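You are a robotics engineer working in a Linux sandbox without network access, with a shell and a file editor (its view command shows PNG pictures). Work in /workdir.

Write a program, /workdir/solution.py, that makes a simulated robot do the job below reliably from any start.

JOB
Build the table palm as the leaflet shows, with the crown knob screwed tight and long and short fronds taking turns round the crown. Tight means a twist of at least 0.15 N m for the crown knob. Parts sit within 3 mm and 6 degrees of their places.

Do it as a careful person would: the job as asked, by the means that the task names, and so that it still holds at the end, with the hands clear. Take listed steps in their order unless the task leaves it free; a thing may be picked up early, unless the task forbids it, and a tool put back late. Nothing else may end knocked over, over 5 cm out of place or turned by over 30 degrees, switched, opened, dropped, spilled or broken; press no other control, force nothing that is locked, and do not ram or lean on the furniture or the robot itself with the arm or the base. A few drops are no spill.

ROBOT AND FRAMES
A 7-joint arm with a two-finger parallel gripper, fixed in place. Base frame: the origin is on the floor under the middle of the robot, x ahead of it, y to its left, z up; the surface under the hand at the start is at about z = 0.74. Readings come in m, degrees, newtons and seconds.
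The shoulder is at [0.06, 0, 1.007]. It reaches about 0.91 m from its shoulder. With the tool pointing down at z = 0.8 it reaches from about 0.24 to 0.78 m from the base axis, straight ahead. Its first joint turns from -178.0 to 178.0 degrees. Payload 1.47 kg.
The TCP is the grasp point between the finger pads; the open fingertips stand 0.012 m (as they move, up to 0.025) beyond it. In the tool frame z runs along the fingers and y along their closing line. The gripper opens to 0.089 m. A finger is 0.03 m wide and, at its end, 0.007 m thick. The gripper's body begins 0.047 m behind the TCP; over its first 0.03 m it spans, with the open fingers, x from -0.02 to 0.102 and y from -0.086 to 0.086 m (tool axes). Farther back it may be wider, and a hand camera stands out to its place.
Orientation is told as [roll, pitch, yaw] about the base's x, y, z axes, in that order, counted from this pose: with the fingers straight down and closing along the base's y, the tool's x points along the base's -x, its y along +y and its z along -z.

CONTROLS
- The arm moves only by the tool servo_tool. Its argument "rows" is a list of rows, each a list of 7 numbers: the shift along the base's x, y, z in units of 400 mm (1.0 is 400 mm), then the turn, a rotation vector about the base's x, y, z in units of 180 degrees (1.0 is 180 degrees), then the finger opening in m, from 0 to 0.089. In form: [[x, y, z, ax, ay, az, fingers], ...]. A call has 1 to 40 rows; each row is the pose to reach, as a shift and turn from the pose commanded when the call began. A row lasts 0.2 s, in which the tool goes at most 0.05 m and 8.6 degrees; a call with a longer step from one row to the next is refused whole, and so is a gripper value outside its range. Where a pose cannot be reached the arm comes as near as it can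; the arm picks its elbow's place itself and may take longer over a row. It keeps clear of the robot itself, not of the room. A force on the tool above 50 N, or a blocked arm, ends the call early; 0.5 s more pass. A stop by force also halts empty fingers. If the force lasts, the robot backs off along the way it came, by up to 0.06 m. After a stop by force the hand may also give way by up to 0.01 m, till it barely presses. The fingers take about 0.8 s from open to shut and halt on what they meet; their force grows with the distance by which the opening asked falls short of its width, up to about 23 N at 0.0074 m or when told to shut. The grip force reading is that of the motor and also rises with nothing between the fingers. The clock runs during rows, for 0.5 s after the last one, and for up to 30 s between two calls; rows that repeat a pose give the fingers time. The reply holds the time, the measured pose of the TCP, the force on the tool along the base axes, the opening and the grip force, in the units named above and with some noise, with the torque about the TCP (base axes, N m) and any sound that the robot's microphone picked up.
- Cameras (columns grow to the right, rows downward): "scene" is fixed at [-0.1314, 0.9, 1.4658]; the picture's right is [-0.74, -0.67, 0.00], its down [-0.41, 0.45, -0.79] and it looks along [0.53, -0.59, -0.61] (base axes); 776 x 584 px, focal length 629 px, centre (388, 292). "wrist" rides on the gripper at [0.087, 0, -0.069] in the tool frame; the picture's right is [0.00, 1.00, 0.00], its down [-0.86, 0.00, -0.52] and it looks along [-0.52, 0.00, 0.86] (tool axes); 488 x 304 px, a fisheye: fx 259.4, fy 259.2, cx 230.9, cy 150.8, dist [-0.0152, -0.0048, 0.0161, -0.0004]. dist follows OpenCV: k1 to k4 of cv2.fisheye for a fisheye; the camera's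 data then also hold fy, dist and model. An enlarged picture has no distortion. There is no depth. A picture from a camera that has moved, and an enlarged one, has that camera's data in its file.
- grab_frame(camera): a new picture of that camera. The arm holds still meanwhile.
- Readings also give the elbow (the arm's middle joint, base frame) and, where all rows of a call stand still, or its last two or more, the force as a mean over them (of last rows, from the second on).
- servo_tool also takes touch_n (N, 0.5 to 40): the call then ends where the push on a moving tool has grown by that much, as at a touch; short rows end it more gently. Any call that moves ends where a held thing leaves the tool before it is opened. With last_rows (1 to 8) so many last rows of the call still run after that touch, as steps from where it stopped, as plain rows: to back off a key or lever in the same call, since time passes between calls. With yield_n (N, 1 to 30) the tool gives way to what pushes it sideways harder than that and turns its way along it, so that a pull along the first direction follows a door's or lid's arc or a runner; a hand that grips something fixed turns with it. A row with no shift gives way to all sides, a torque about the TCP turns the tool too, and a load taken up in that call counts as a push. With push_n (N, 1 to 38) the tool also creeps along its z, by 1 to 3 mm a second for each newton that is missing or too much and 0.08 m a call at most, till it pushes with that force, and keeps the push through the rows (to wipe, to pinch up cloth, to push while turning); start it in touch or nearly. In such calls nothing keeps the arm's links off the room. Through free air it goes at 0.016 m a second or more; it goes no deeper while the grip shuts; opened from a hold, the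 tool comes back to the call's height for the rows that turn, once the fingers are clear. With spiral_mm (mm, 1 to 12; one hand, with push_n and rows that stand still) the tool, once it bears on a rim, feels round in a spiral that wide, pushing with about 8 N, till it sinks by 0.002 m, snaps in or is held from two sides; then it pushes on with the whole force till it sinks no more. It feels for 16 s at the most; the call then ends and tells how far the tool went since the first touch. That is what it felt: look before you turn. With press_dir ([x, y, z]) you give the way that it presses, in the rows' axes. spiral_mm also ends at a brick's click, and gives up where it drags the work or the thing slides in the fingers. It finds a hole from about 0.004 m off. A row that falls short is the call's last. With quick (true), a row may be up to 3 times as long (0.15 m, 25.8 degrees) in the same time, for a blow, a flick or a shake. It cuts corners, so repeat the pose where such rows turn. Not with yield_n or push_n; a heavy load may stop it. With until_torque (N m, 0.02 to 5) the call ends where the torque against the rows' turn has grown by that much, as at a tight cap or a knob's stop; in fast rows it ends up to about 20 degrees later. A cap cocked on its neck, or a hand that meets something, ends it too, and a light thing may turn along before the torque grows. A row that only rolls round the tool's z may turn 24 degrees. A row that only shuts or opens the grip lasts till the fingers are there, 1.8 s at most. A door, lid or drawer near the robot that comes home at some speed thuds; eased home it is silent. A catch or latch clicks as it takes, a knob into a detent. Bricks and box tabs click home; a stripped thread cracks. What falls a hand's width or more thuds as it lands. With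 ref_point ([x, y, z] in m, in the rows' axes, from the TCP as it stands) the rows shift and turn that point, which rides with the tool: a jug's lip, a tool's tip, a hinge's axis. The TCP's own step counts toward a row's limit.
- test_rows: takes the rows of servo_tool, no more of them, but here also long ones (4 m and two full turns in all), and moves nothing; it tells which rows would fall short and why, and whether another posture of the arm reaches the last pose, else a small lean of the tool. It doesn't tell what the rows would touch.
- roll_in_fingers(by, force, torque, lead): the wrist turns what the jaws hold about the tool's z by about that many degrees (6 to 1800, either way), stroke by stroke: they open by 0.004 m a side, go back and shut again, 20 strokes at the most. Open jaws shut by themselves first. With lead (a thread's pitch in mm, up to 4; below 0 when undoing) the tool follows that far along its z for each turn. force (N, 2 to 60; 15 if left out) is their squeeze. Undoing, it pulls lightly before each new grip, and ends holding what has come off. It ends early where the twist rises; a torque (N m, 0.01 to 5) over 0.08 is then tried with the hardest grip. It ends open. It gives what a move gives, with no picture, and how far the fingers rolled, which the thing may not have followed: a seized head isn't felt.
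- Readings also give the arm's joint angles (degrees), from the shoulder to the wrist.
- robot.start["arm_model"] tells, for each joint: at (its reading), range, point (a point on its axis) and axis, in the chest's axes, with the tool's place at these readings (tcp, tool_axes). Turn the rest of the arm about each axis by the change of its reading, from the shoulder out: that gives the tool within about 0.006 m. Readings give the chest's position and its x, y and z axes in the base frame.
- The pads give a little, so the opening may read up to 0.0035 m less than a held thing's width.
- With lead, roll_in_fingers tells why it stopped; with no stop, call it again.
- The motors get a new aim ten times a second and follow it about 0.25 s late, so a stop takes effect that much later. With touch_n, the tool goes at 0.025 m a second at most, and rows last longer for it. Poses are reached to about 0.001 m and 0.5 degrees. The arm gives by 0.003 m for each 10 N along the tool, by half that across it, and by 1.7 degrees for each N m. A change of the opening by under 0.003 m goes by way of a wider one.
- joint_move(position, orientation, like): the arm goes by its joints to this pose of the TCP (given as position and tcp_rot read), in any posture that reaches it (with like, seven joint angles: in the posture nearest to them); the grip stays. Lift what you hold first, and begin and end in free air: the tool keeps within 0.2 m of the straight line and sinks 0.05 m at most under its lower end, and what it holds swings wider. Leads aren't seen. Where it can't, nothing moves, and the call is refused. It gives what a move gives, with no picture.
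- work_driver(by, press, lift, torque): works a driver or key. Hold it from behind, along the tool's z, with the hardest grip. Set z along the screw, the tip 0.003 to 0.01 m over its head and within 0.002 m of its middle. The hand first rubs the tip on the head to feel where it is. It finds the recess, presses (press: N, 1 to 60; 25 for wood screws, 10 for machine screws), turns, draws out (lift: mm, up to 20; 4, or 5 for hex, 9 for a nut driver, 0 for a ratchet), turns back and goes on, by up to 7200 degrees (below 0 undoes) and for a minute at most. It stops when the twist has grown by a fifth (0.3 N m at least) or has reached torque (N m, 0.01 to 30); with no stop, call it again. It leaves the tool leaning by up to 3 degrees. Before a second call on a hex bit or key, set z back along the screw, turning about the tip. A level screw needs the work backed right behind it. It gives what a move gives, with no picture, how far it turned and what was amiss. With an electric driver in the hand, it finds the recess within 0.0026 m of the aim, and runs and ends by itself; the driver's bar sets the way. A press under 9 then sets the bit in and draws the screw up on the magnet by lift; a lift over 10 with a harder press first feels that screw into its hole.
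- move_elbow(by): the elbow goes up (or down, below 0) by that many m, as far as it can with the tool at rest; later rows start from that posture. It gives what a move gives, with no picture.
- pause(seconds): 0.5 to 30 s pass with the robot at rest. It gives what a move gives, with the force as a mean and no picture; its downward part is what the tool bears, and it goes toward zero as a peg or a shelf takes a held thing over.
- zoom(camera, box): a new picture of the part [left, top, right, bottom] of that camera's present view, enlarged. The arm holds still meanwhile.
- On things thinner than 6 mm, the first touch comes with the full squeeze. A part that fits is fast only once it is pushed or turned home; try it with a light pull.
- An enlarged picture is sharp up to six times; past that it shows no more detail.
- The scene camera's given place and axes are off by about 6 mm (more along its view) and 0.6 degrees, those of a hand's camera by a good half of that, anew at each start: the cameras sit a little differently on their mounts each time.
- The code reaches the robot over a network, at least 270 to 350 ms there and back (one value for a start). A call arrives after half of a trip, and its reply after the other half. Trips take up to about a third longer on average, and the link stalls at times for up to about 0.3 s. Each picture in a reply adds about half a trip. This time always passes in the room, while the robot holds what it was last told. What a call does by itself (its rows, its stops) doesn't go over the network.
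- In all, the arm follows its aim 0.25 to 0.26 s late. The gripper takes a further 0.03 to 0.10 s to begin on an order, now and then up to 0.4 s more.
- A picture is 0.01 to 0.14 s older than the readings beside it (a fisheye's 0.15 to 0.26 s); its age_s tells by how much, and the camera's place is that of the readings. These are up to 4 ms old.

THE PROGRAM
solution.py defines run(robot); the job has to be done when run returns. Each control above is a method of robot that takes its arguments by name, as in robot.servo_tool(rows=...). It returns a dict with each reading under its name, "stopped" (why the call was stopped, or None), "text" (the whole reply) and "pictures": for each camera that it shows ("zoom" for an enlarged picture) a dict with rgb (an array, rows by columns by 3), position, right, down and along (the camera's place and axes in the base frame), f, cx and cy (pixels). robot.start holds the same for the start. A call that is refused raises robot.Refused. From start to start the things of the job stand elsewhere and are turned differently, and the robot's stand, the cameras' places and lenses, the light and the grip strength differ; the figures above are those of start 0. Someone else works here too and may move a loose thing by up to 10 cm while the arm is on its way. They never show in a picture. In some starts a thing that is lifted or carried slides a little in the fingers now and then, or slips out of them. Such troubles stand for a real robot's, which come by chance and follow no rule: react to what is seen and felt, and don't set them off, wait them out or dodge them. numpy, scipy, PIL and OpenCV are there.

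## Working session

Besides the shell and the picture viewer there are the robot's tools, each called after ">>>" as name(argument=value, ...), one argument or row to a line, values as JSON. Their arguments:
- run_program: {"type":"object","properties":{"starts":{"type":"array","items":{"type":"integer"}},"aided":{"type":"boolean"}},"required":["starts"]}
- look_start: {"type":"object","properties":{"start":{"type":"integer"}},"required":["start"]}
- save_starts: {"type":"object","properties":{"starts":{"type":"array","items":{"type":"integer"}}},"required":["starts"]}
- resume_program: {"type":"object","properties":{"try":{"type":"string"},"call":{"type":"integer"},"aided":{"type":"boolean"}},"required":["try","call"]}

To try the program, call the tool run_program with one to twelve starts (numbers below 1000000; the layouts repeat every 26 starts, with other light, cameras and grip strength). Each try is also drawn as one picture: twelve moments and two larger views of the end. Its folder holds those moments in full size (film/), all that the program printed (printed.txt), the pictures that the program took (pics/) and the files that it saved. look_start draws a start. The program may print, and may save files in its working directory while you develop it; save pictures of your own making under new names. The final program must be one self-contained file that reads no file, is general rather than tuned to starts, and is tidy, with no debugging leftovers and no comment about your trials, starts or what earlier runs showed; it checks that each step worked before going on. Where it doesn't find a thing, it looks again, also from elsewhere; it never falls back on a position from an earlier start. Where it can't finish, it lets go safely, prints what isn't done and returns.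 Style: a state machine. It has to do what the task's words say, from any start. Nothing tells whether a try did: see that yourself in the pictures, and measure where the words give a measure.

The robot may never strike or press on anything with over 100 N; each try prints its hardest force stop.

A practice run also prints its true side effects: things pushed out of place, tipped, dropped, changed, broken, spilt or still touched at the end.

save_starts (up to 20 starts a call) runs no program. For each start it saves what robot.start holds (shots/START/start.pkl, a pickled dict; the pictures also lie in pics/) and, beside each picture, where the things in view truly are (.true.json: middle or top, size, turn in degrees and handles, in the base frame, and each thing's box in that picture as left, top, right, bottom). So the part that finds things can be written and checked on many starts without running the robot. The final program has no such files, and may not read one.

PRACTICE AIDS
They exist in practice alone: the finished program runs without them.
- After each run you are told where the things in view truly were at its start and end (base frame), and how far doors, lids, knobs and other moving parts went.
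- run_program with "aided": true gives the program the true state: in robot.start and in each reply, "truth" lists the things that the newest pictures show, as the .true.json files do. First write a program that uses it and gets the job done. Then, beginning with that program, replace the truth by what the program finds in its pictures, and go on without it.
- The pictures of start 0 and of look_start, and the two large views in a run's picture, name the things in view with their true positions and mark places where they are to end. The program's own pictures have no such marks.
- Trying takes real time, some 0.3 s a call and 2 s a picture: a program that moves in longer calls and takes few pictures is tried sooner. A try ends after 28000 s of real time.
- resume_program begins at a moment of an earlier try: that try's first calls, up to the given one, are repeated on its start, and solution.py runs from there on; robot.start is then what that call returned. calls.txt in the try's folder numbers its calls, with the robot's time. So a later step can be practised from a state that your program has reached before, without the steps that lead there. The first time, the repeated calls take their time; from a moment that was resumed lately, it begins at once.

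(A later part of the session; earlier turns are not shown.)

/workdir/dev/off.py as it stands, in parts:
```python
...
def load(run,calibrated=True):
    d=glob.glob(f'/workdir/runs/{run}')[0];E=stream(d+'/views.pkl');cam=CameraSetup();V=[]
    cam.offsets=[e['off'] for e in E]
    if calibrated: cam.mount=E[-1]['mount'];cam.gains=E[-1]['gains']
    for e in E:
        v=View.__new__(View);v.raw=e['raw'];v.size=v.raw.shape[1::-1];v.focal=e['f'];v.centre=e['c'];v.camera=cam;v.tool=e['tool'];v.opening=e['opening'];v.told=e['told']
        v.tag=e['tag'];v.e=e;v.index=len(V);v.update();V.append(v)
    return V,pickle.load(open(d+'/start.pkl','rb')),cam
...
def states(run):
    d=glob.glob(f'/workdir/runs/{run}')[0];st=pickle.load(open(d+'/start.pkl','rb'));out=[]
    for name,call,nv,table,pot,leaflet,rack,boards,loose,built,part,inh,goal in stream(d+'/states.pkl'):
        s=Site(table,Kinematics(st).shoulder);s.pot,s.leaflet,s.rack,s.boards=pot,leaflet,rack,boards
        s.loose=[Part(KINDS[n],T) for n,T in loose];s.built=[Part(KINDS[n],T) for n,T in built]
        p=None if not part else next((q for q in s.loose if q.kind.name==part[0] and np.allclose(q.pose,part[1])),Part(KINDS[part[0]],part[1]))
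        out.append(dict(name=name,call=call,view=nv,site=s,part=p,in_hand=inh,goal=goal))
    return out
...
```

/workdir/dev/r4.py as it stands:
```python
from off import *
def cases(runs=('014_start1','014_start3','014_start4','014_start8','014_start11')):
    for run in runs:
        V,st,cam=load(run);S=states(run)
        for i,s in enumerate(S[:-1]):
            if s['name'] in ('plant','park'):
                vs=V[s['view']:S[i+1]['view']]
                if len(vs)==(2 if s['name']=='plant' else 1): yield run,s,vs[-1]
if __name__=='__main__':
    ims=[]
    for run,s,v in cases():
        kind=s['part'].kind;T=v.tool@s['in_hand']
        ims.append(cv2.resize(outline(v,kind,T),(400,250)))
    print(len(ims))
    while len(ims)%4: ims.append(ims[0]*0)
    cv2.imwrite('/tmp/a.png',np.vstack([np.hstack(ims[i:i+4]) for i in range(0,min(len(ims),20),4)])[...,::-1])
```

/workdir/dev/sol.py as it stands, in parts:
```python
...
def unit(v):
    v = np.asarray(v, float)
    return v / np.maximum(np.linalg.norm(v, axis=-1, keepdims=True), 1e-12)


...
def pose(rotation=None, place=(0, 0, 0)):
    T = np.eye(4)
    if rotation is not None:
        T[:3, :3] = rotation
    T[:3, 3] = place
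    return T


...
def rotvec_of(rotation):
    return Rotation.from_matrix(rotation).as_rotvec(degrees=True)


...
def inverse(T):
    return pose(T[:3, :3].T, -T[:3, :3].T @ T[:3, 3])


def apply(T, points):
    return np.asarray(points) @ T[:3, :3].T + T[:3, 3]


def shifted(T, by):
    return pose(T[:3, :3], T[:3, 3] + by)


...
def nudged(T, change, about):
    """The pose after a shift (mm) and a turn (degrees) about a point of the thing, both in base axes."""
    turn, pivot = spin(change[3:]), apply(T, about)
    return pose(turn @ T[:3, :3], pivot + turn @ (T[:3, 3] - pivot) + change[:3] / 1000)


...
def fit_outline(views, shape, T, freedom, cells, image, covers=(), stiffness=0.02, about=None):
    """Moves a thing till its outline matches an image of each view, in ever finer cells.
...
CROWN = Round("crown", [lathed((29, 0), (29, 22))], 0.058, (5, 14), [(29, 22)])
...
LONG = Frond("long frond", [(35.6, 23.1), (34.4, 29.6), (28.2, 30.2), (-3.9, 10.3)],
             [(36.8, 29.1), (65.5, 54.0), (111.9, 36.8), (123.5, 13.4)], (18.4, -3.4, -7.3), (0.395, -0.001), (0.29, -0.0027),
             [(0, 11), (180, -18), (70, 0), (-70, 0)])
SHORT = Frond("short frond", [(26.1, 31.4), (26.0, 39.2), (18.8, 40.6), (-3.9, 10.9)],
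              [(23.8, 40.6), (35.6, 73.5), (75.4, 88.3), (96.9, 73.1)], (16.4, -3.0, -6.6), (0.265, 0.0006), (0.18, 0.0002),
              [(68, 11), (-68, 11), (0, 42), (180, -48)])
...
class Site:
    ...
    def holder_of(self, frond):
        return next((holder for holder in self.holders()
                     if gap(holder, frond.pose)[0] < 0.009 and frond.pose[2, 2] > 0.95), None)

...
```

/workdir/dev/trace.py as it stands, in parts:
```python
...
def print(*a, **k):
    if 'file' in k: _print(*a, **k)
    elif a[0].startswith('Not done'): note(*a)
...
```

```bash
cd /workdir/dev; export OMP_NUM_THREADS=1; cat > r6.py <<'E'
from r4 import *
for run,s,v in cases():
    kind=s['part'].kind;T=v.tool@s['in_hand'];site=s['site']
    tr=[t for t in v.e['truth'] if kind.name==t['name']]
    t=min(tr,key=lambda t:np.linalg.norm(apply(T,kind.middle)-t['centre']))
    d=(apply(T,kind.middle)-t['centre'])@T[:3,:3]*1000
    tip=apply(inverse(s['in_hand']),0.025*Z)*1000;g=inverse(s['in_hand']);lean=np.degrees(np.arctan2(g[0,2],-g[2,2]))
    # truth when last inspected
    V,_,_=load(run);S=states(run);p=[q for q in S if q['name']=='pick' and q['call']<s['call']][-1];v0=V[p['view']]
    T0=s['part'].pose;t0=min([t for t in v0.e['truth'] if kind.name==t['name']],key=lambda t:np.linalg.norm(apply(T0,kind.middle)-t['centre']))
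    d0=(apply(T0,kind.middle)-t0['centre'])@T0[:3,:3]*1000
    print(run[9:],kind.name[0],t.get('size'),'at pick',d0.round(1),'held',d.round(1),'H' if site.holder_of(s['part']) is not None else ' ','lean',round(lean),'tip',tip.round(),'w',v.opening)
print(LONG.middle,np.ptp(LONG.points,axis=0),SHORT.middle,np.ptp(SHORT.points,axis=0))
E
python r6.py
```

```text
1 l [0.129, 0.052, 0.061] at pick [0.2 0.3 0.1] held [ 0.1  0.1 -0.6] H lean 0 tip [14. -0.  9.] w 0.0081
1 l [0.129, 0.052, 0.061] at pick [ 0.9 -0.9 -0.2] held [-1.3 -0.1 -0.2] H lean -10 tip [19. -0.  8.] w 0.0083
1 l [0.129, 0.052, 0.061] at pick [1.1 0.7 0.1] held [-2.8  0.  -0.9]   lean -10 tip [20. -0.  8.] w 0.0077
1 l [0.129, 0.052, 0.061] at pick [-0.2 -0.4 -0.3] held [-3.5 -0.3 -0.1]   lean -10 tip [19. -0.  7.] w 0.008
3 l [0.129, 0.052, 0.061] at pick [ 0.3 -0.5  0.1] held [ 0.8  0.  -0.2]   lean 10 tip [21.  0. 10.] w 0.0081
3 l [0.129, 0.052, 0.061] at pick [ 1.1 -0.3  0.2] held [ 0.5 -0.2 -0.4]   lean 0 tip [14. -0. 10.] w 0.0082
3 l [0.129, 0.052, 0.061] at pick [ 0.6 -0.1  0.5] held [1.3 0.  3.8]   lean 0 tip [15. -0.  9.] w 0.008
3 l [0.129, 0.052, 0.061] at pick [0.8 0.2 0.7] held [0.6 0.3 4.2]   lean -10 tip [14. -0.  7.] w 0.0078
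3 s [0.103, 0.046, 0.098] at pick [ 1.1 -0.6 -0. ] held [-3.8  0.5  0.4]   lean 20 tip [21. -0. 20.] w 0.0083
3 s [0.103, 0.046, 0.098] at pick [ 1.1 -0.2  0.4] held [-1.1  0.2  0.7]   lean -10 tip [ 8. -0. 19.] w 0.008
3 s [0.103, 0.046, 0.098] at pick [ 0.7 -0.8  0.4] held [ 1.6 -0.4 -0.1]   lean 30 tip [13. -0. 16.] w 0.0082
3 s [0.103, 0.046, 0.098] at pick [ 1.  -0.  -0.3] held [ 0.3 -1.9 -0.8]   lean -36 tip [13.  0. 22.] w 0.0128
3 s [0.103, 0.046, 0.098] at pick [ 0.7  0.1 -0.5] held [ 0.4  2.5 -0.2]   lean -36 tip [13. -1. 22.] w 0.0129
3 s [0.103, 0.046, 0.098] at pick [ 1.2 -0.4  0.7] held [-0.6 -0.   0.3] H lean -10 tip [ 7. -0. 19.] w 0.0077
4 l [0.129, 0.052, 0.061] at pick [ 1.1 -0.2  0.1] held [ 0.9 -0.3  0.3] H lean 0 tip [9. 0. 3.] w 0.0079
4 l [0.129, 0.052, 0.061] at pick [0.5 0.2 0.3] held [ 0.6 -0.1  0.2] H lean -20 tip [13. -0.  9.] w 0.008
4 l [0.129, 0.052, 0.061] at pick [ 1.4 -0.4 -0.1] held [-1.9 -0.2  0.5] H lean -10 tip [19.  0.  8.] w 0.008
4 l [0.129, 0.052, 0.061] at pick [ 1.6  0.2 -0.3] held [-4.2 -0.8 -1.1]   lean -10 tip [19.  0.  8.] w 0.0081
8 l [0.129, 0.052, 0.061] at pick [ 0.6 -0.5 -0.2] held [-1.3 -0.2 -0.3] H lean -10 tip [19.  0. 14.] w 0.0082
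8 l [0.129, 0.052, 0.061] at pick [ 1.  -0.1  0.1] held [-2.8  0.4 -0.8] H lean 0 tip [25. -0. 11.] w 0.0081
8 l [0.129, 0.052, 0.061] at pick [ 1.  -0.  -0.3] held [ 0.   0.3 -0.3]   lean -20 tip [13.  0.  9.] w 0.0081
8 l [0.129, 0.052, 0.061] at pick [ 0.6  0.1 -0.6] held [ 0.2 -0.2 -1.1]   lean 0 tip [15.  0.  8.] w 0.0082
8 s [0.103, 0.046, 0.098] at pick [1.4 0.3 0. ] held [-3.7 -0.1 -0.9] H lean 20 tip [21. -0. 20.] w 0.0081
8 s [0.103, 0.046, 0.098] at pick [1.4 0.3 0. ] held [-1.7  0.   5.3] H lean 20 tip [18. -0. 16.] w 0.0081
11 l [0.129, 0.052, 0.061] at pick [ 1.  -0.  -0.2] held [ 0.4  0.1 -0.7]   lean 0 tip [14. -0.  8.] w 0.0077
11 l [0.129, 0.052, 0.061] at pick [ 0.5 -1.  -1. ] held [-1.2 -0.3 -1.3]   lean -20 tip [13.  0.  9.] w 0.0082
11 l [0.129, 0.052, 0.061] at pick [ 0.4 -0.2 -1.3] held [-1.9 -0.4 -1. ]   lean -20 tip [13. -0.  9.] w 0.0081
11 l [0.129, 0.052, 0.061] at pick [ 0.4 -0.8  0.2] held [0.3 0.4 0.2]   lean 10 tip [16. -0.  9.] w 0.0081
11 s [0.103, 0.046, 0.098] at pick [ 2.  -0.8  0. ] held [-0.7  0.5 -2.1] H lean 40 tip [22. -0. 23.] w 0.0078
[0.0607 0.     0.0124] [0.1294 0.0518 0.0608] [0.0479 0.     0.031 ] [0.1038 0.0463 0.098 ]
```

```bash
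cd /workdir/dev; export OMP_NUM_THREADS=1; cat > r7.py <<'E'
from r4 import *
none=np.zeros(3)
def fit(v,kind,T,site,stiff):
    closing=v.tool[:3,1];down=unit(-Z+closing*closing[2])
    fr=[[*np.cross(closing,down),*none],[*down,*none],[*closing,*none],[*none,*closing]]
    about=apply(inverse(T)@v.tool,0.012*Z)
    cov=[b for p in site.loose+site.built if p.kind is CROWN or isinstance(p.kind,Frond) for b in p.bodies]
    return fit_outline([v],kind,T,np.array(fr),(0.003,0.0015,0.0007),greenness,cov,np.array(stiff),about)
ST=[(.3,.3,.3,.3),(.3,3,.3,.3),(.3,100,.3,.3),(1,10,1,1)]
R={}
for n,(run,s,v) in enumerate(cases()):
    if n%2!=int(sys.argv[1]) or s['name']=='park': continue
    kind=s['part'].kind;T=v.tool@s['in_hand'];site=s['site']
    t=min([t for t in v.e['truth'] if kind.name==t['name']],key=lambda t:np.linalg.norm(apply(T,kind.middle)-t['centre']))
    if t['tilt']>1: continue
    d=(apply(T,kind.middle)-t['centre'])@T[:3,:3];ref=T@pose(None,[-(d[0]-0.0005),0,0])
    o=f"{run[9:]:>2} {kind.name[0]} {'out' if s['in_hand'][0,0]>0 else 'in '}"
    for name,P in (('as is',T),('slid',shifted(ref,0.005*Z)),('turned',nudged(ref,np.r_[0,0,0,-6*ref[:3,1]],apply(inverse(ref)@v.tool,0.012*Z)))):
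        o+=' |'
        for stiff in ST:
            F,ov,si=fit(v,kind,P,site,stiff);e=inverse(ref)@F;tip=(apply(e,-0.018*Z)+0.018*Z)*1000
            o+=f" ({tip[0]:4.1f},{tip[2]:2.0f},{rotvec_of(e[:3,:3])[1]:2.0f})"
    print(o,f'{ov:.2f}',flush=True)
E
python r7.py 0 > a.txt & python r7.py 1 > b.txt; wait; sort -k3,3 a.txt b.txt
```

```text
 1 l in  | ( 0.6, 2,-0) ( 1.4,-0,-1) ( 1.4,-0,-1) ( 0.3,-0,-1) | (-0.4, 5, 0) (-0.7, 5, 1) (-0.6, 5, 1) (-0.6, 5, 0) | ( 3.2,-1,-5) ( 3.1,-2,-5) ( 3.1,-1,-4) ( 3.8,-2,-6) 0.68
 4 l in  | ( 1.2,-0,-1) ( 1.2,-0,-1) ( 1.2,-0,-1) ( 0.7,-0,-0) | ( 0.1, 5,-1) ( 0.2, 5,-1) ( 0.1, 5,-1) ( 0.0, 5,-0) | ( 2.6,-2,-5) ( 2.6,-1,-5) ( 2.6,-1,-5) ( 2.8,-1,-6) 0.59
 8 l in  | ( 0.1, 1, 1) ( 0.8, 0, 0) ( 0.9, 0, 0) (-0.1,-0,-0) | (-1.1, 4, 2) (-2.4, 6, 4) (-2.8, 7, 4) (-2.5, 6, 3) | ( 2.8,-3,-2) ( 1.3,-0,-0) ( 1.1, 0, 0) ( 1.1,-1,-1) 0.73
 8 l in  | (-0.2, 1,-0) ( 0.3, 0,-0) ( 0.4,-0,-0) ( 0.3,-0,-0) | (-2.1, 4, 2) (-3.3, 5, 3) (-3.4, 6, 2) (-2.0, 5, 0) | ( 2.4,-2,-4) ( 2.2,-1,-5) ( 2.2,-1,-5) ( 2.9,-1,-5) 0.84
11 l in  | ( 0.1,-0,-1) ( 0.1,-0,-1) ( 0.2,-0,-1) ( 0.2,-0,-1) | (-1.6, 3, 0) (-2.4, 5, 1) (-2.5, 5, 1) (-1.5, 5, 0) | ( 2.6,-2,-5) ( 2.0,-1,-5) ( 2.0,-1,-5) ( 2.6,-1,-5) 0.69
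11 l in  | (-1.3, 1, 0) (-0.8, 0,-0) (-0.7,-0,-0) (-0.5,-0,-0) | (-3.4, 3, 2) (-5.0, 5, 3) (-5.5, 6, 3) (-4.5, 5, 3) | ( 0.8,-2,-2) (-0.6,-0,-1) (-0.8,-0,-0) (-0.3,-1,-1) 0.86
 1 l out | ( 0.5,-2,-1) ( 0.2,-1,-0) (-0.1, 0, 0) ( 0.1,-0,-0) | ( 0.2,-1,-0) (-1.0, 3, 2) (-1.9, 6, 3) (-1.5, 5, 3) | ( 0.9,-3,-1) ( 0.9,-2,-1) ( 1.2,-1,-2) ( 0.9,-3,-4) 0.90
 1 l out | (-0.1, 2, 3) (-0.1, 2, 3) ( 0.2, 1, 3) (-0.0,-1,-0) | (-0.7, 4, 4) (-1.0, 6, 5) (-1.2, 6, 5) (-1.5, 4, 2) | ( 1.7,-6,-3) ( 0.4,-2,-1) (-0.2,-0,-0) ( 0.6,-3,-4) 0.87
 1 l out | (-0.1,-3, 1) (-0.8, 1, 3) (-0.9, 1, 3) ( 0.4,-1,-1) | (-0.8, 1, 3) (-1.6, 6, 5) (-1.9, 7, 6) (-1.4, 4, 2) | ( 3.2,-9,-5) ( 0.9,-2,-1) ( 0.2,-0,-0) ( 1.0,-3,-4) 0.85
 3 l out | ( 0.4,-1,-1) ( 0.3,-0,-0) ( 0.2,-0,-0) ( 0.2,-0,-0) | ( 0.4,-1,-0) (-0.4, 2, 1) (-1.6, 5, 3) (-1.0, 3, 2) | ( 0.5,-1,-1) ( 0.3,-0,-0) ( 0.2,-0,-0) ( 0.4,-3,-4) 0.92
 3 l out | ( 0.6, 0,-0) ( 0.6,-0,-0) ( 0.6,-0,-0) ( 0.6,-0,-0) | ( 0.5, 0,-0) (-0.2, 2, 1) (-1.4, 6, 3) (-0.9, 4, 2) | ( 0.8,-1,-0) ( 0.7,-0,-0) ( 0.6,-0,-0) ( 0.4,-3,-4) 0.92
 3 s out | ( 1.0,-1,-0) ( 0.7,-0, 0) ( 0.4,-0, 0) ( 0.5,-0, 0) | ( 0.4,-0, 0) (-2.2, 3, 2) (-4.8, 5, 3) (-3.6, 4, 3) | ( 8.3,-7,-7) ( 4.2,-3,-5) ( 1.0,-0,-3) ( 2.1,-2,-4) 0.96
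 3 s out | (-2.8, 1, 2) (-3.9, 2, 3) (-3.1, 1, 2) (-1.9,-0, 2) | (-3.3, 1, 2) (-8.1, 6, 6) (-8.5, 6, 6) (-6.1, 4, 4) | ( 2.9,-4,-1) (-0.1,-2, 0) (-1.5, 0, 2) ( 0.8,-1,-1) 0.80
 3 s out | (-5.1,-0, 3) (-6.3, 1, 4) (-6.0, 1, 3) (-3.9, 0, 2) | (-6.3, 1, 4) (-10.2, 5, 6) (-12.0, 6, 8) (-7.2, 4, 5) | ( 1.6,-5,-1) (-1.9,-1, 1) (-3.3, 0, 2) (-0.9,-1,-0) 0.77
 4 l out | ( 0.5,-3,-1) ( 0.0,-1, 0) (-0.4, 0, 1) (-0.3,-0, 1) | ( 0.2,-2,-0) (-0.9, 2, 2) (-2.3, 6, 4) (-1.6, 4, 3) | ( 0.7,-4,-1) ( 0.1,-1, 0) ( 0.7,-1,-2) ( 0.3,-3,-3) 0.90
 4 l out | ( 0.6, 4, 4) ( 0.8, 3, 4) ( 1.4, 1, 3) ( 0.5,-1,-0) | ( 0.3, 5, 5) ( 0.1, 5, 5) (-0.2, 6, 5) (-0.9, 3, 2) | ( 1.3,-3,-1) ( 0.8,-2,-0) ( 0.2,-0, 0) ( 0.0,-3,-3) 0.90
 4 l out | ( 2.5,-8,-3) ( 0.4,-1,-0) (-0.2, 0, 0) (-0.9,-2,-2) | (-0.9, 3, 5) (-1.2, 3, 2) (-2.4, 6, 4) (-1.9, 5, 3) | ( 2.9,-8,-4) ( 0.7,-2,-1) (-0.1, 0, 0) (-0.4,-2,-3) 0.88
 8 l out | (-0.7,-4, 2) (-1.5, 1, 3) (-1.6, 1, 4) ( 0.5,-1,-0) | (-1.6, 1, 4) (-2.2, 5, 5) (-2.5, 7, 6) (-1.0, 4, 2) | ( 2.3,-7,-3) ( 0.9,-2,-1) ( 0.2,-0, 0) ( 1.6,-3,-4) 0.85
 8 l out | (-1.7,-3, 3) (-2.0,-1, 3) (-2.5, 2, 5) (-1.1,-0, 1) | (-2.2,-0, 4) (-1.9, 2, 2) (-3.3, 7, 5) (-2.8, 5, 4) | ( 1.3,-9,-3) (-0.6,-2,-0) (-1.4, 0, 1) (-0.4,-3,-3) 0.85
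11 l out | ( 0.6,-4, 2) (-0.2,-1, 3) (-0.9, 1, 4) ( 0.7,-1,-0) | ( 0.0,-2, 3) (-1.4, 5, 5) (-1.7, 7, 6) (-1.2, 4, 3) | ( 4.3,-11,-5) ( 1.6,-3,-1) ( 0.5,-0, 0) ( 1.4,-3,-4) 0.83
11 l out | (-0.0,-2, 2) (-0.8, 1, 3) (-0.9, 1, 3) ( 0.7,-1,-0) | (-0.7, 2, 4) (-1.6, 6, 6) (-2.3, 7, 6) (-1.1, 4, 2) | ( 2.4,-5,-3) ( 1.1,-1,-1) ( 0.4,-0, 0) ( 0.9,-3,-3) 0.88
11 s out | ( 0.6, 3, 0) ( 1.7, 2,-0) ( 4.1,-0,-2) ( 2.7, 1,-1) | ( 0.1, 4, 1) (-0.4, 4, 1) (-1.6, 5, 2) (-1.0, 5, 1) | ( 7.9,-4,-7) ( 6.4,-3,-6) ( 4.5,-1,-5) ( 5.5,-2,-5) 0.96
```

```bash
cd /workdir/dev; export OMP_NUM_THREADS=1; cat > r8.py <<'E'
from r4 import *
none=np.zeros(3)
def fit(v,kind,T,site,rows):
    closing=v.tool[:3,1];down=unit(-Z+closing*closing[2])
    fr=np.array([[*closing,*none],[*np.cross(closing,down),*none],[*down,*none],[*none,*closing]])[rows]
    about=apply(inverse(T)@v.tool,0.012*Z)
    cov=[b for p in site.loose+site.built if p.kind is CROWN or isinstance(p.kind,Frond) for b in p.bodies]
    return fit_outline([v],kind,T,fr,(0.004,0.003,0.0015,0.001),greenness,cov,np.array([.3,1,.3,.1])[rows],about)
for n,(run,s,v) in enumerate(cases()):
    if n%2!=int(sys.argv[1]): continue
    kind=s['part'].kind;T=v.tool@s['in_hand'];site=s['site']
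    t=min([t for t in v.e['truth'] if kind.name==t['name']],key=lambda t:np.linalg.norm(apply(T,kind.middle)-t['centre']))
    if t['tilt']>1: continue
    d=(apply(T,kind.middle)-t['centre'])@T[:3,:3];ref=T@pose(None,[-(d[0]-0.0005),0,0])
    o=f"{run[9:]:>2} {kind.name[0]} {'out' if s['in_hand'][0,0]>0 else 'in '} {d[0]*1000:4.1f}"
    turn=lambda P,a:nudged(P,np.r_[0,0,0,-a*ref[:3,1]],apply(inverse(ref)@v.tool,0.012*Z))
    for P in (T,shifted(ref,0.005*Z),shifted(ref,0.01*Z),turn(ref,6),turn(ref,15),turn(shifted(ref,0.005*Z),10)):
        _,o0,_=fit(v,kind,P,site,[0]);F,ov,si=fit(v,kind,P,site,[0,1,2,3]);e=inverse(ref)@F;tip=(apply(e,-0.018*Z)+0.018*Z)*1000
        o+=f" | {o0:.2f}>{ov:.2f} ({tip[0]:2.0f},{tip[2]:2.0f},{rotvec_of(e[:3,:3])[1]:2.0f})".replace('0.','.')
    print(o,flush=True)
E
python r8.py 0 > a.txt & python r8.py 1 > b.txt; wait; sort -k3,3 a.txt b.txt
```

```text
 1 l in  -2.8 | .65>.69 ( 1,-1,-5) | .68>.68 (-0, 5, 1) | .67>.68 (-1,10, 1) | .67>.68 ( 3,-1,-5) | .67>.67 ( 7,-4,-11) | .66>.67 ( 5, 2,-8)
 4 l in   0.6 | .60>.59 ( 1,-0,-0) | .59>.59 ( 0, 5,-0) | .60>.59 (-0,10,-0) | .59>.59 ( 2,-1,-4) | .56>.58 ( 5,-3,-9) | .54>.55 ( 6, 4,-8)
 8 l in   0.2 | .85>.87 ( 0, 0,-0) | .84>.86 (-2, 4, 2) | .84>.84 (-2, 8, 1) | .84>.85 ( 1,-1,-2) | .84>.85 ( 7,-4,-11) | .83>.84 ( 4, 1,-6)
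 8 l in  -2.8 | .68>.72 (-2, 1, 0) | .65>.74 (-2, 5, 3) | .61>.67 (-3,10, 4) | .62>.74 ( 1,-1,-1) | .62>.62 ( 9,-4,-12) | .60>.62 ( 5, 1,-7)
 8 s in  -3.7 | .88>.90 (-0, 2,-4) | .89>.91 (-2, 4, 2) | .88>.89 (-3, 7, 2) | .90>.90 ( 4,-1,-4) | .89>.89 ( 9,-3,-10) | .88>.89 ( 4, 1,-5)
11 l in   0.3 | .85>.85 (-0,-0,-0) | .73>.86 (-2, 3, 1) | .64>.85 (-4, 6, 4) | .69>.85 ( 1,-2,-1) | .64>.62 (11,-3,-15) | .62>.62 ( 7, 2,-10)
11 l in   0.4 | .69>.69 ( 0, 0,-0) | .68>.69 (-2, 4, 2) | .68>.69 (-2, 9, 1) | .70>.71 ( 2,-2,-4) | .69>.68 ( 7,-3,-11) | .68>.69 ( 8, 1,-11)
 1 l out  0.1 | .92>.90 (-0, 1, 3) | .81>.91 (-1, 3, 4) | .73>.91 (-1, 5, 5) | .77>.91 ( 2,-9,-3) | .59>.92 ( 2,-7,-3) | .60>.91 (-1, 3, 4)
 1 l out -1.3 | .82>.92 ( 1,-3,-1) | .83>.91 (-2, 7, 6) | .77>.91 (-2, 8, 7) | .81>.92 ( 1,-3,-1) | .70>.92 ( 1,-4,-2) | .69>.92 ( 0,-2,-1)
 1 l out -3.5 | .79>.88 ( 3,-9,-4) | .78>.86 (-1,-0, 3) | .73>.86 (-1, 2, 4) | .77>.86 (-0,-3, 2) | .65>.88 ( 3,-9,-4) | .63>.86 (-1,-0, 3)
 3 l out  0.5 | .94>.94 ( 1,-2,-1) | .84>.94 ( 0,-1,-1) | .76>.93 (-1, 7, 6) | .78>.94 ( 1,-2,-1) | .59>.94 ( 1,-2,-1) | .60>.94 ( 0,-1,-0)
 3 l out  0.8 | .95>.96 ( 1,-1,-1) | .86>.96 ( 1,-0,-0) | .79>.96 ( 0, 1, 0) | .82>.96 ( 1,-1,-1) | .64>.96 ( 1,-1,-1) | .66>.96 ( 1,-1,-0)
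 3 s out  1.6 | .96>.99 ( 1,-1,-0) | .87>.98 (-5, 7, 6) | .75>.98 (-6, 7, 7) | .89>.99 ( 1,-1,-0) | .77>.93 ( 6,-4,-8) | .69>.99 ( 1,-0, 0)
 3 s out -0.6 | .70>.79 (-6, 1, 3) | .53>.78 (-5, 1, 3) | .37>.77 (-7, 3, 4) | .41>.79 (-1,-3, 0) | .17>.13 (15,-1,-16) | .03>.18 ( 6, 2,-9)
 3 s out -1.1 | .73>.85 (-6, 3, 4) | .62>.86 (-4, 1, 3) | .48>.84 (-8, 5, 5) | .52>.83 ( 1,-3,-0) | .31>.33 (15,-1,-17) | .29>.33 ( 7, 2,-8)
 4 l out  0.9 | .93>.94 ( 1,-4,-1) | .81>.93 ( 0, 4, 4) | .71>.93 (-0, 5, 5) | .74>.94 ( 1,-3,-1) | .53>.94 ( 2,-4,-2) | .54>.93 ( 0, 4, 4)
 4 l out -1.9 | .83>.92 ( 1,-4,-1) | .81>.91 (-2, 5, 6) | .74>.91 (-2, 7, 7) | .77>.92 ( 1,-4,-1) | .64>.92 ( 1,-4,-1) | .62>.92 ( 0,-2,-0)
 4 l out -4.2 | .85>.89 ( 2,-6,-2) | .79>.87 (-1, 3, 5) | .71>.88 (-2, 6, 6) | .75>.89 ( 3,-9,-4) | .59>.89 ( 2,-8,-3) | .59>.87 (-0, 1, 4)
 8 l out  0.0 | .85>.87 (-1,-3, 2) | .78>.87 (-2, 1, 5) | .72>.87 (-3, 6, 8) | .76>.87 (-1,-3, 2) | .61>.89 ( 2,-7,-3) | .62>.87 (-1, 1, 3)
 8 l out -1.3 | .78>.86 (-2,-3, 3) | .77>.87 (-2,-1, 4) | .70>.87 (-3, 4, 6) | .73>.87 (-2,-3, 3) | .62>.89 ( 1,-9,-3) | .61>.87 (-2,-0, 4)
11 l out -1.2 | .77>.85 ( 1,-5, 1) | .76>.85 ( 0,-3, 3) | .69>.84 (-2, 5, 7) | .73>.85 ( 1,-5, 1) | .55>.87 ( 4,-11,-5) | .55>.85 ( 0,-3, 2)
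11 l out -1.9 | .80>.89 ( 2,-5,-2) | .80>.87 (-1, 3, 4) | .73>.87 (-2, 7, 6) | .77>.89 ( 3,-8,-4) | .59>.89 ( 2,-5,-3) | .59>.87 (-1, 1, 4)
11 s out -0.7 | .89>.97 ( 0, 3, 1) | .93>.97 (-0, 4, 1) | .83>.96 (-6,12, 7) | .92>.96 ( 7,-3,-6) | .81>.96 ( 7,-3,-6) | .76>.97 ( 1, 3, 0)
```

```bash
cd /workdir; for s in 1 3 4 8 11; do echo "== $s"; awk '/>> screw/{f=1} />> check_knob/{f=0} f' runs/014_start$s/notes.txt | grep -E "press|tighten" | cut -c1-120 | head -12; done; grep -h "roll_in" runs/014_start3/calls.log | cut -c1-700; grep -h "press 3\|press 10" runs/014_start3/notes.txt | tail -22 | cut -c1-120
```

```text
== 1
[398 v93]    press 3 True part at [639.2 136.6 959.4] off [ 0.3 -0.1  7.1] F [ 0.8 -0.5 -0.1]
[401 v93]    press 3 True part at [641.1 136.4 965.6] off [ 0.5 -0.4 13.3] F [-0.7 -0.1  0. ]
[406 v93]    press 3 True part at [640.3 138.4 965.6] off [ 0.4 -0.3 13.3] F [-0.6  0.   0.7]
[411 v93]    press 3 True part at [637.8 138.4 965.7] off [-0.   0.1 13.4] F [0.6 0.  0.4]
[414 v93]    press 3 True part at [637.5 137.  965.6] off [ 0.9  0.2 13.3] F [-0.9 -0.4  0.1]
[420 v93]    press 3 True part at [638.2 135.2 965.6] off [ 0.2  0.  13.3] F [ 0.   0.6 -0.3]
[423 v93]    press 3 True part at [639.6 134.5 965.4] off [-0.1 -0.5 13.1] F [ 0.  -0.1  0.3]
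[429 v93]    press 3 True part at [642.5 137.6 965.4] off [-0.2  0.9 13.1] F [-0.6 -0.3  0.2]
[433 v93]    press 3 True part at [641.9 139.6 965.5] off [ 0.2 -0.  13.2] F [-0.2  0.6  0. ]
[438 v93]    press 3 True part at [638.5 140.8 965.4] off [-0.2 -0.  13.1] F [-0.2 -0.5  0.8]
[441 v93]    press 3 True part at [636.6 140.  965.5] off [ 0.5  0.4 13.2] F [-0.6 -0.5  0.8]
[446 v93]    press 3 True part at [634.8 136.3 965.6] off [-0.1 -0.5 13.3] F [-0.3 -0.6 -0.1]
== 3
[448 v92]    press 3 True part at [635.7 201.2 957.8] off [-0.3 -0.1  5.6] F [2.6 1.3 0.7]
[448 v92] >> tighten crown knob t 745.7
== 4
[413 v94]    press 3 True part at [515.8  33.2 957.6] off [-0.7  0.3  5.7] F [-0.8 -0.1  0.1]
[413 v94] >> tighten crown knob t 710.1
== 8
[398 v92]    press 3 True part at [519.1 236.6 958.8] off [2.5 0.1 7. ] F [ 0.6 -0.2  0.4]
[398 v92] >> tighten crown knob t 644.7
== 11
[406 v80]    press 3 True part at [454.6  94.7 958. ] off [0.  0.3 6. ] F [2.5 1.6 0. ]
[406 v80] >> tighten crown knob t 615.7
449 tighten roll_in_fingers {'by': 900, 'force': 20, 'torque': 0.25, 'lead': 1} t 797.1 [0.6365, 0.201, 0.988] [0.4, 0.1, 60.3] F [0.04, 0.07, -0.08] M [-0.02, 0.01, 0.0] w 0.0384 0.0  ['fingers rolled: 900.0', 'strokes: 6']
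450 tighten roll_in_fingers {'by': 900, 'force': 20, 'torque': 0.25, 'lead': 1} t 856.2 [0.636, 0.2011, 0.9862] [0.0, -0.5, 59.0] F [0.16, 0.06, 0.07] M [-0.01, 0.0, 0.01] w 0.0384 0.1  ['fingers rolled: 900.0', 'strokes: 6']
451 tighten roll_in_fingers {'by': 900, 'force': 20, 'torque': 0.25, 'lead': 1} t 899.7 [0.6355, 0.2005, 0.9851] [-0.5, 0.4, -156.6] F [-0.17, 0.01, -0.13] M [0.0, -0.03, 0.02] w 0.0384 0.1 STOP the twist at the wrist rose to the torque asked for ['fingers rolled: 384.0', 'strokes: 5', 'stopped: the twist at the wrist rose to the torque asked for']
[500 v101]    press 10 False part at [656.5 203.1 951.3] off [-0.2  0.   7.1] F [ 1.1 -2.3  8.8]
[537 v108]    press 3 True part at [633.5 220.9 951.2] off [-0.3  0.3  7. ] F [ 1.6  3.3 -1. ]
[538 v108]    press 10 False part at [633.6 221.1 951. ] off [0.  0.2 6.8] F [-1.8  3.5  8.1]
[580 v115]    press 3 True part at [637.8 179.8 950.4] off [-0.7 -0.4  6.2] F [-0.1  0.5  0.7]
[581 v115]    press 10 False part at [638.1 179.9 950.3] off [0.2 0.  6.1] F [-3.1 -1.5  8.2]
[632 v125]    press 3 True part at [613.8 197.7 965. ] off [-1.5 -0.7 20.8] F [-0.4 -0.2 -0.9]
[638 v125]    press 3 True part at [617.5 199.1 967.5] off [ 0.4  0.8 23.4] F [-4.5 -0.9 -0.6]
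[644 v125]    press 3 True part at [617.1 199.9 967.9] off [ 0.4 -0.2 23.5] F [-2.   0.2  1.4]
[650 v125]    press 3 True part at [613.6 200.9 967.5] off [-0.7  0.7 23.4] F [-0.4  0.2  0.5]
[657 v125]    press 3 True part at [614.1 197.9 950.7] off [ 0.4 -0.6  6.3] F [-0.1 -0.1  0.2]
[658 v125]    press 10 True part at [614.  197.8 950.6] off [0.  0.  6.3] F [1.6 0.4 1.1]
[724 v135]    press 3 True part at [646.6 216.5 966.5] off [-2.   0.1 22.3] F [-0.4 -1.4  1.2]
[730 v135]    press 3 True part at [651.1 217.2 950.7] off [0.1 0.5 6.5] F [ 0.7  0.2 -1.5]
[731 v135]    press 10 False part at [651.2 217.2 949.5] off [0.1 0.4 5.3] F [-2.2  0.8  6.4]
[772 v142]    press 3 True part at [621.  213.9 951.1] off [1.4 1.  7. ] F [ 1.7  1.  -0.6]
[773 v142]    press 10 False part at [620.9 213.9 951.1] off [-0.3  0.   6.9] F [0.2 0.7 6.7]
[873 v161]    press 3 True part at [652.5 187.4 952.1] off [ 0.4 -0.7  7.9] F [-0.5 -1.  -1.2]
[874 v161]    press 10 False part at [652.7 187.6 949.6] off [0.1 0.2 5.4] F [-4.  -2.5  5.7]
[907 v167]    press 3 True part at [ 504.9 -179.1  766.2] off [0.2 1.7 6. ] F [-1.   0.9  0.5]
[992 v187]    press 3 True part at [363.9   4.2 778.6] off [-1.7  2.4 18.6] F [-0.3  0.   0. ]
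[1031 v192]    press 3 True part at [623.2 184.8 949.7] off [-0.2  0.3  5.5] F [-0.5  1.1  0.2]
[1032 v192]    press 10 False part at [623.3 184.7 949.7] off [-0.1 -0.3  5.4] F [-2.1  0.1  8.8]
```

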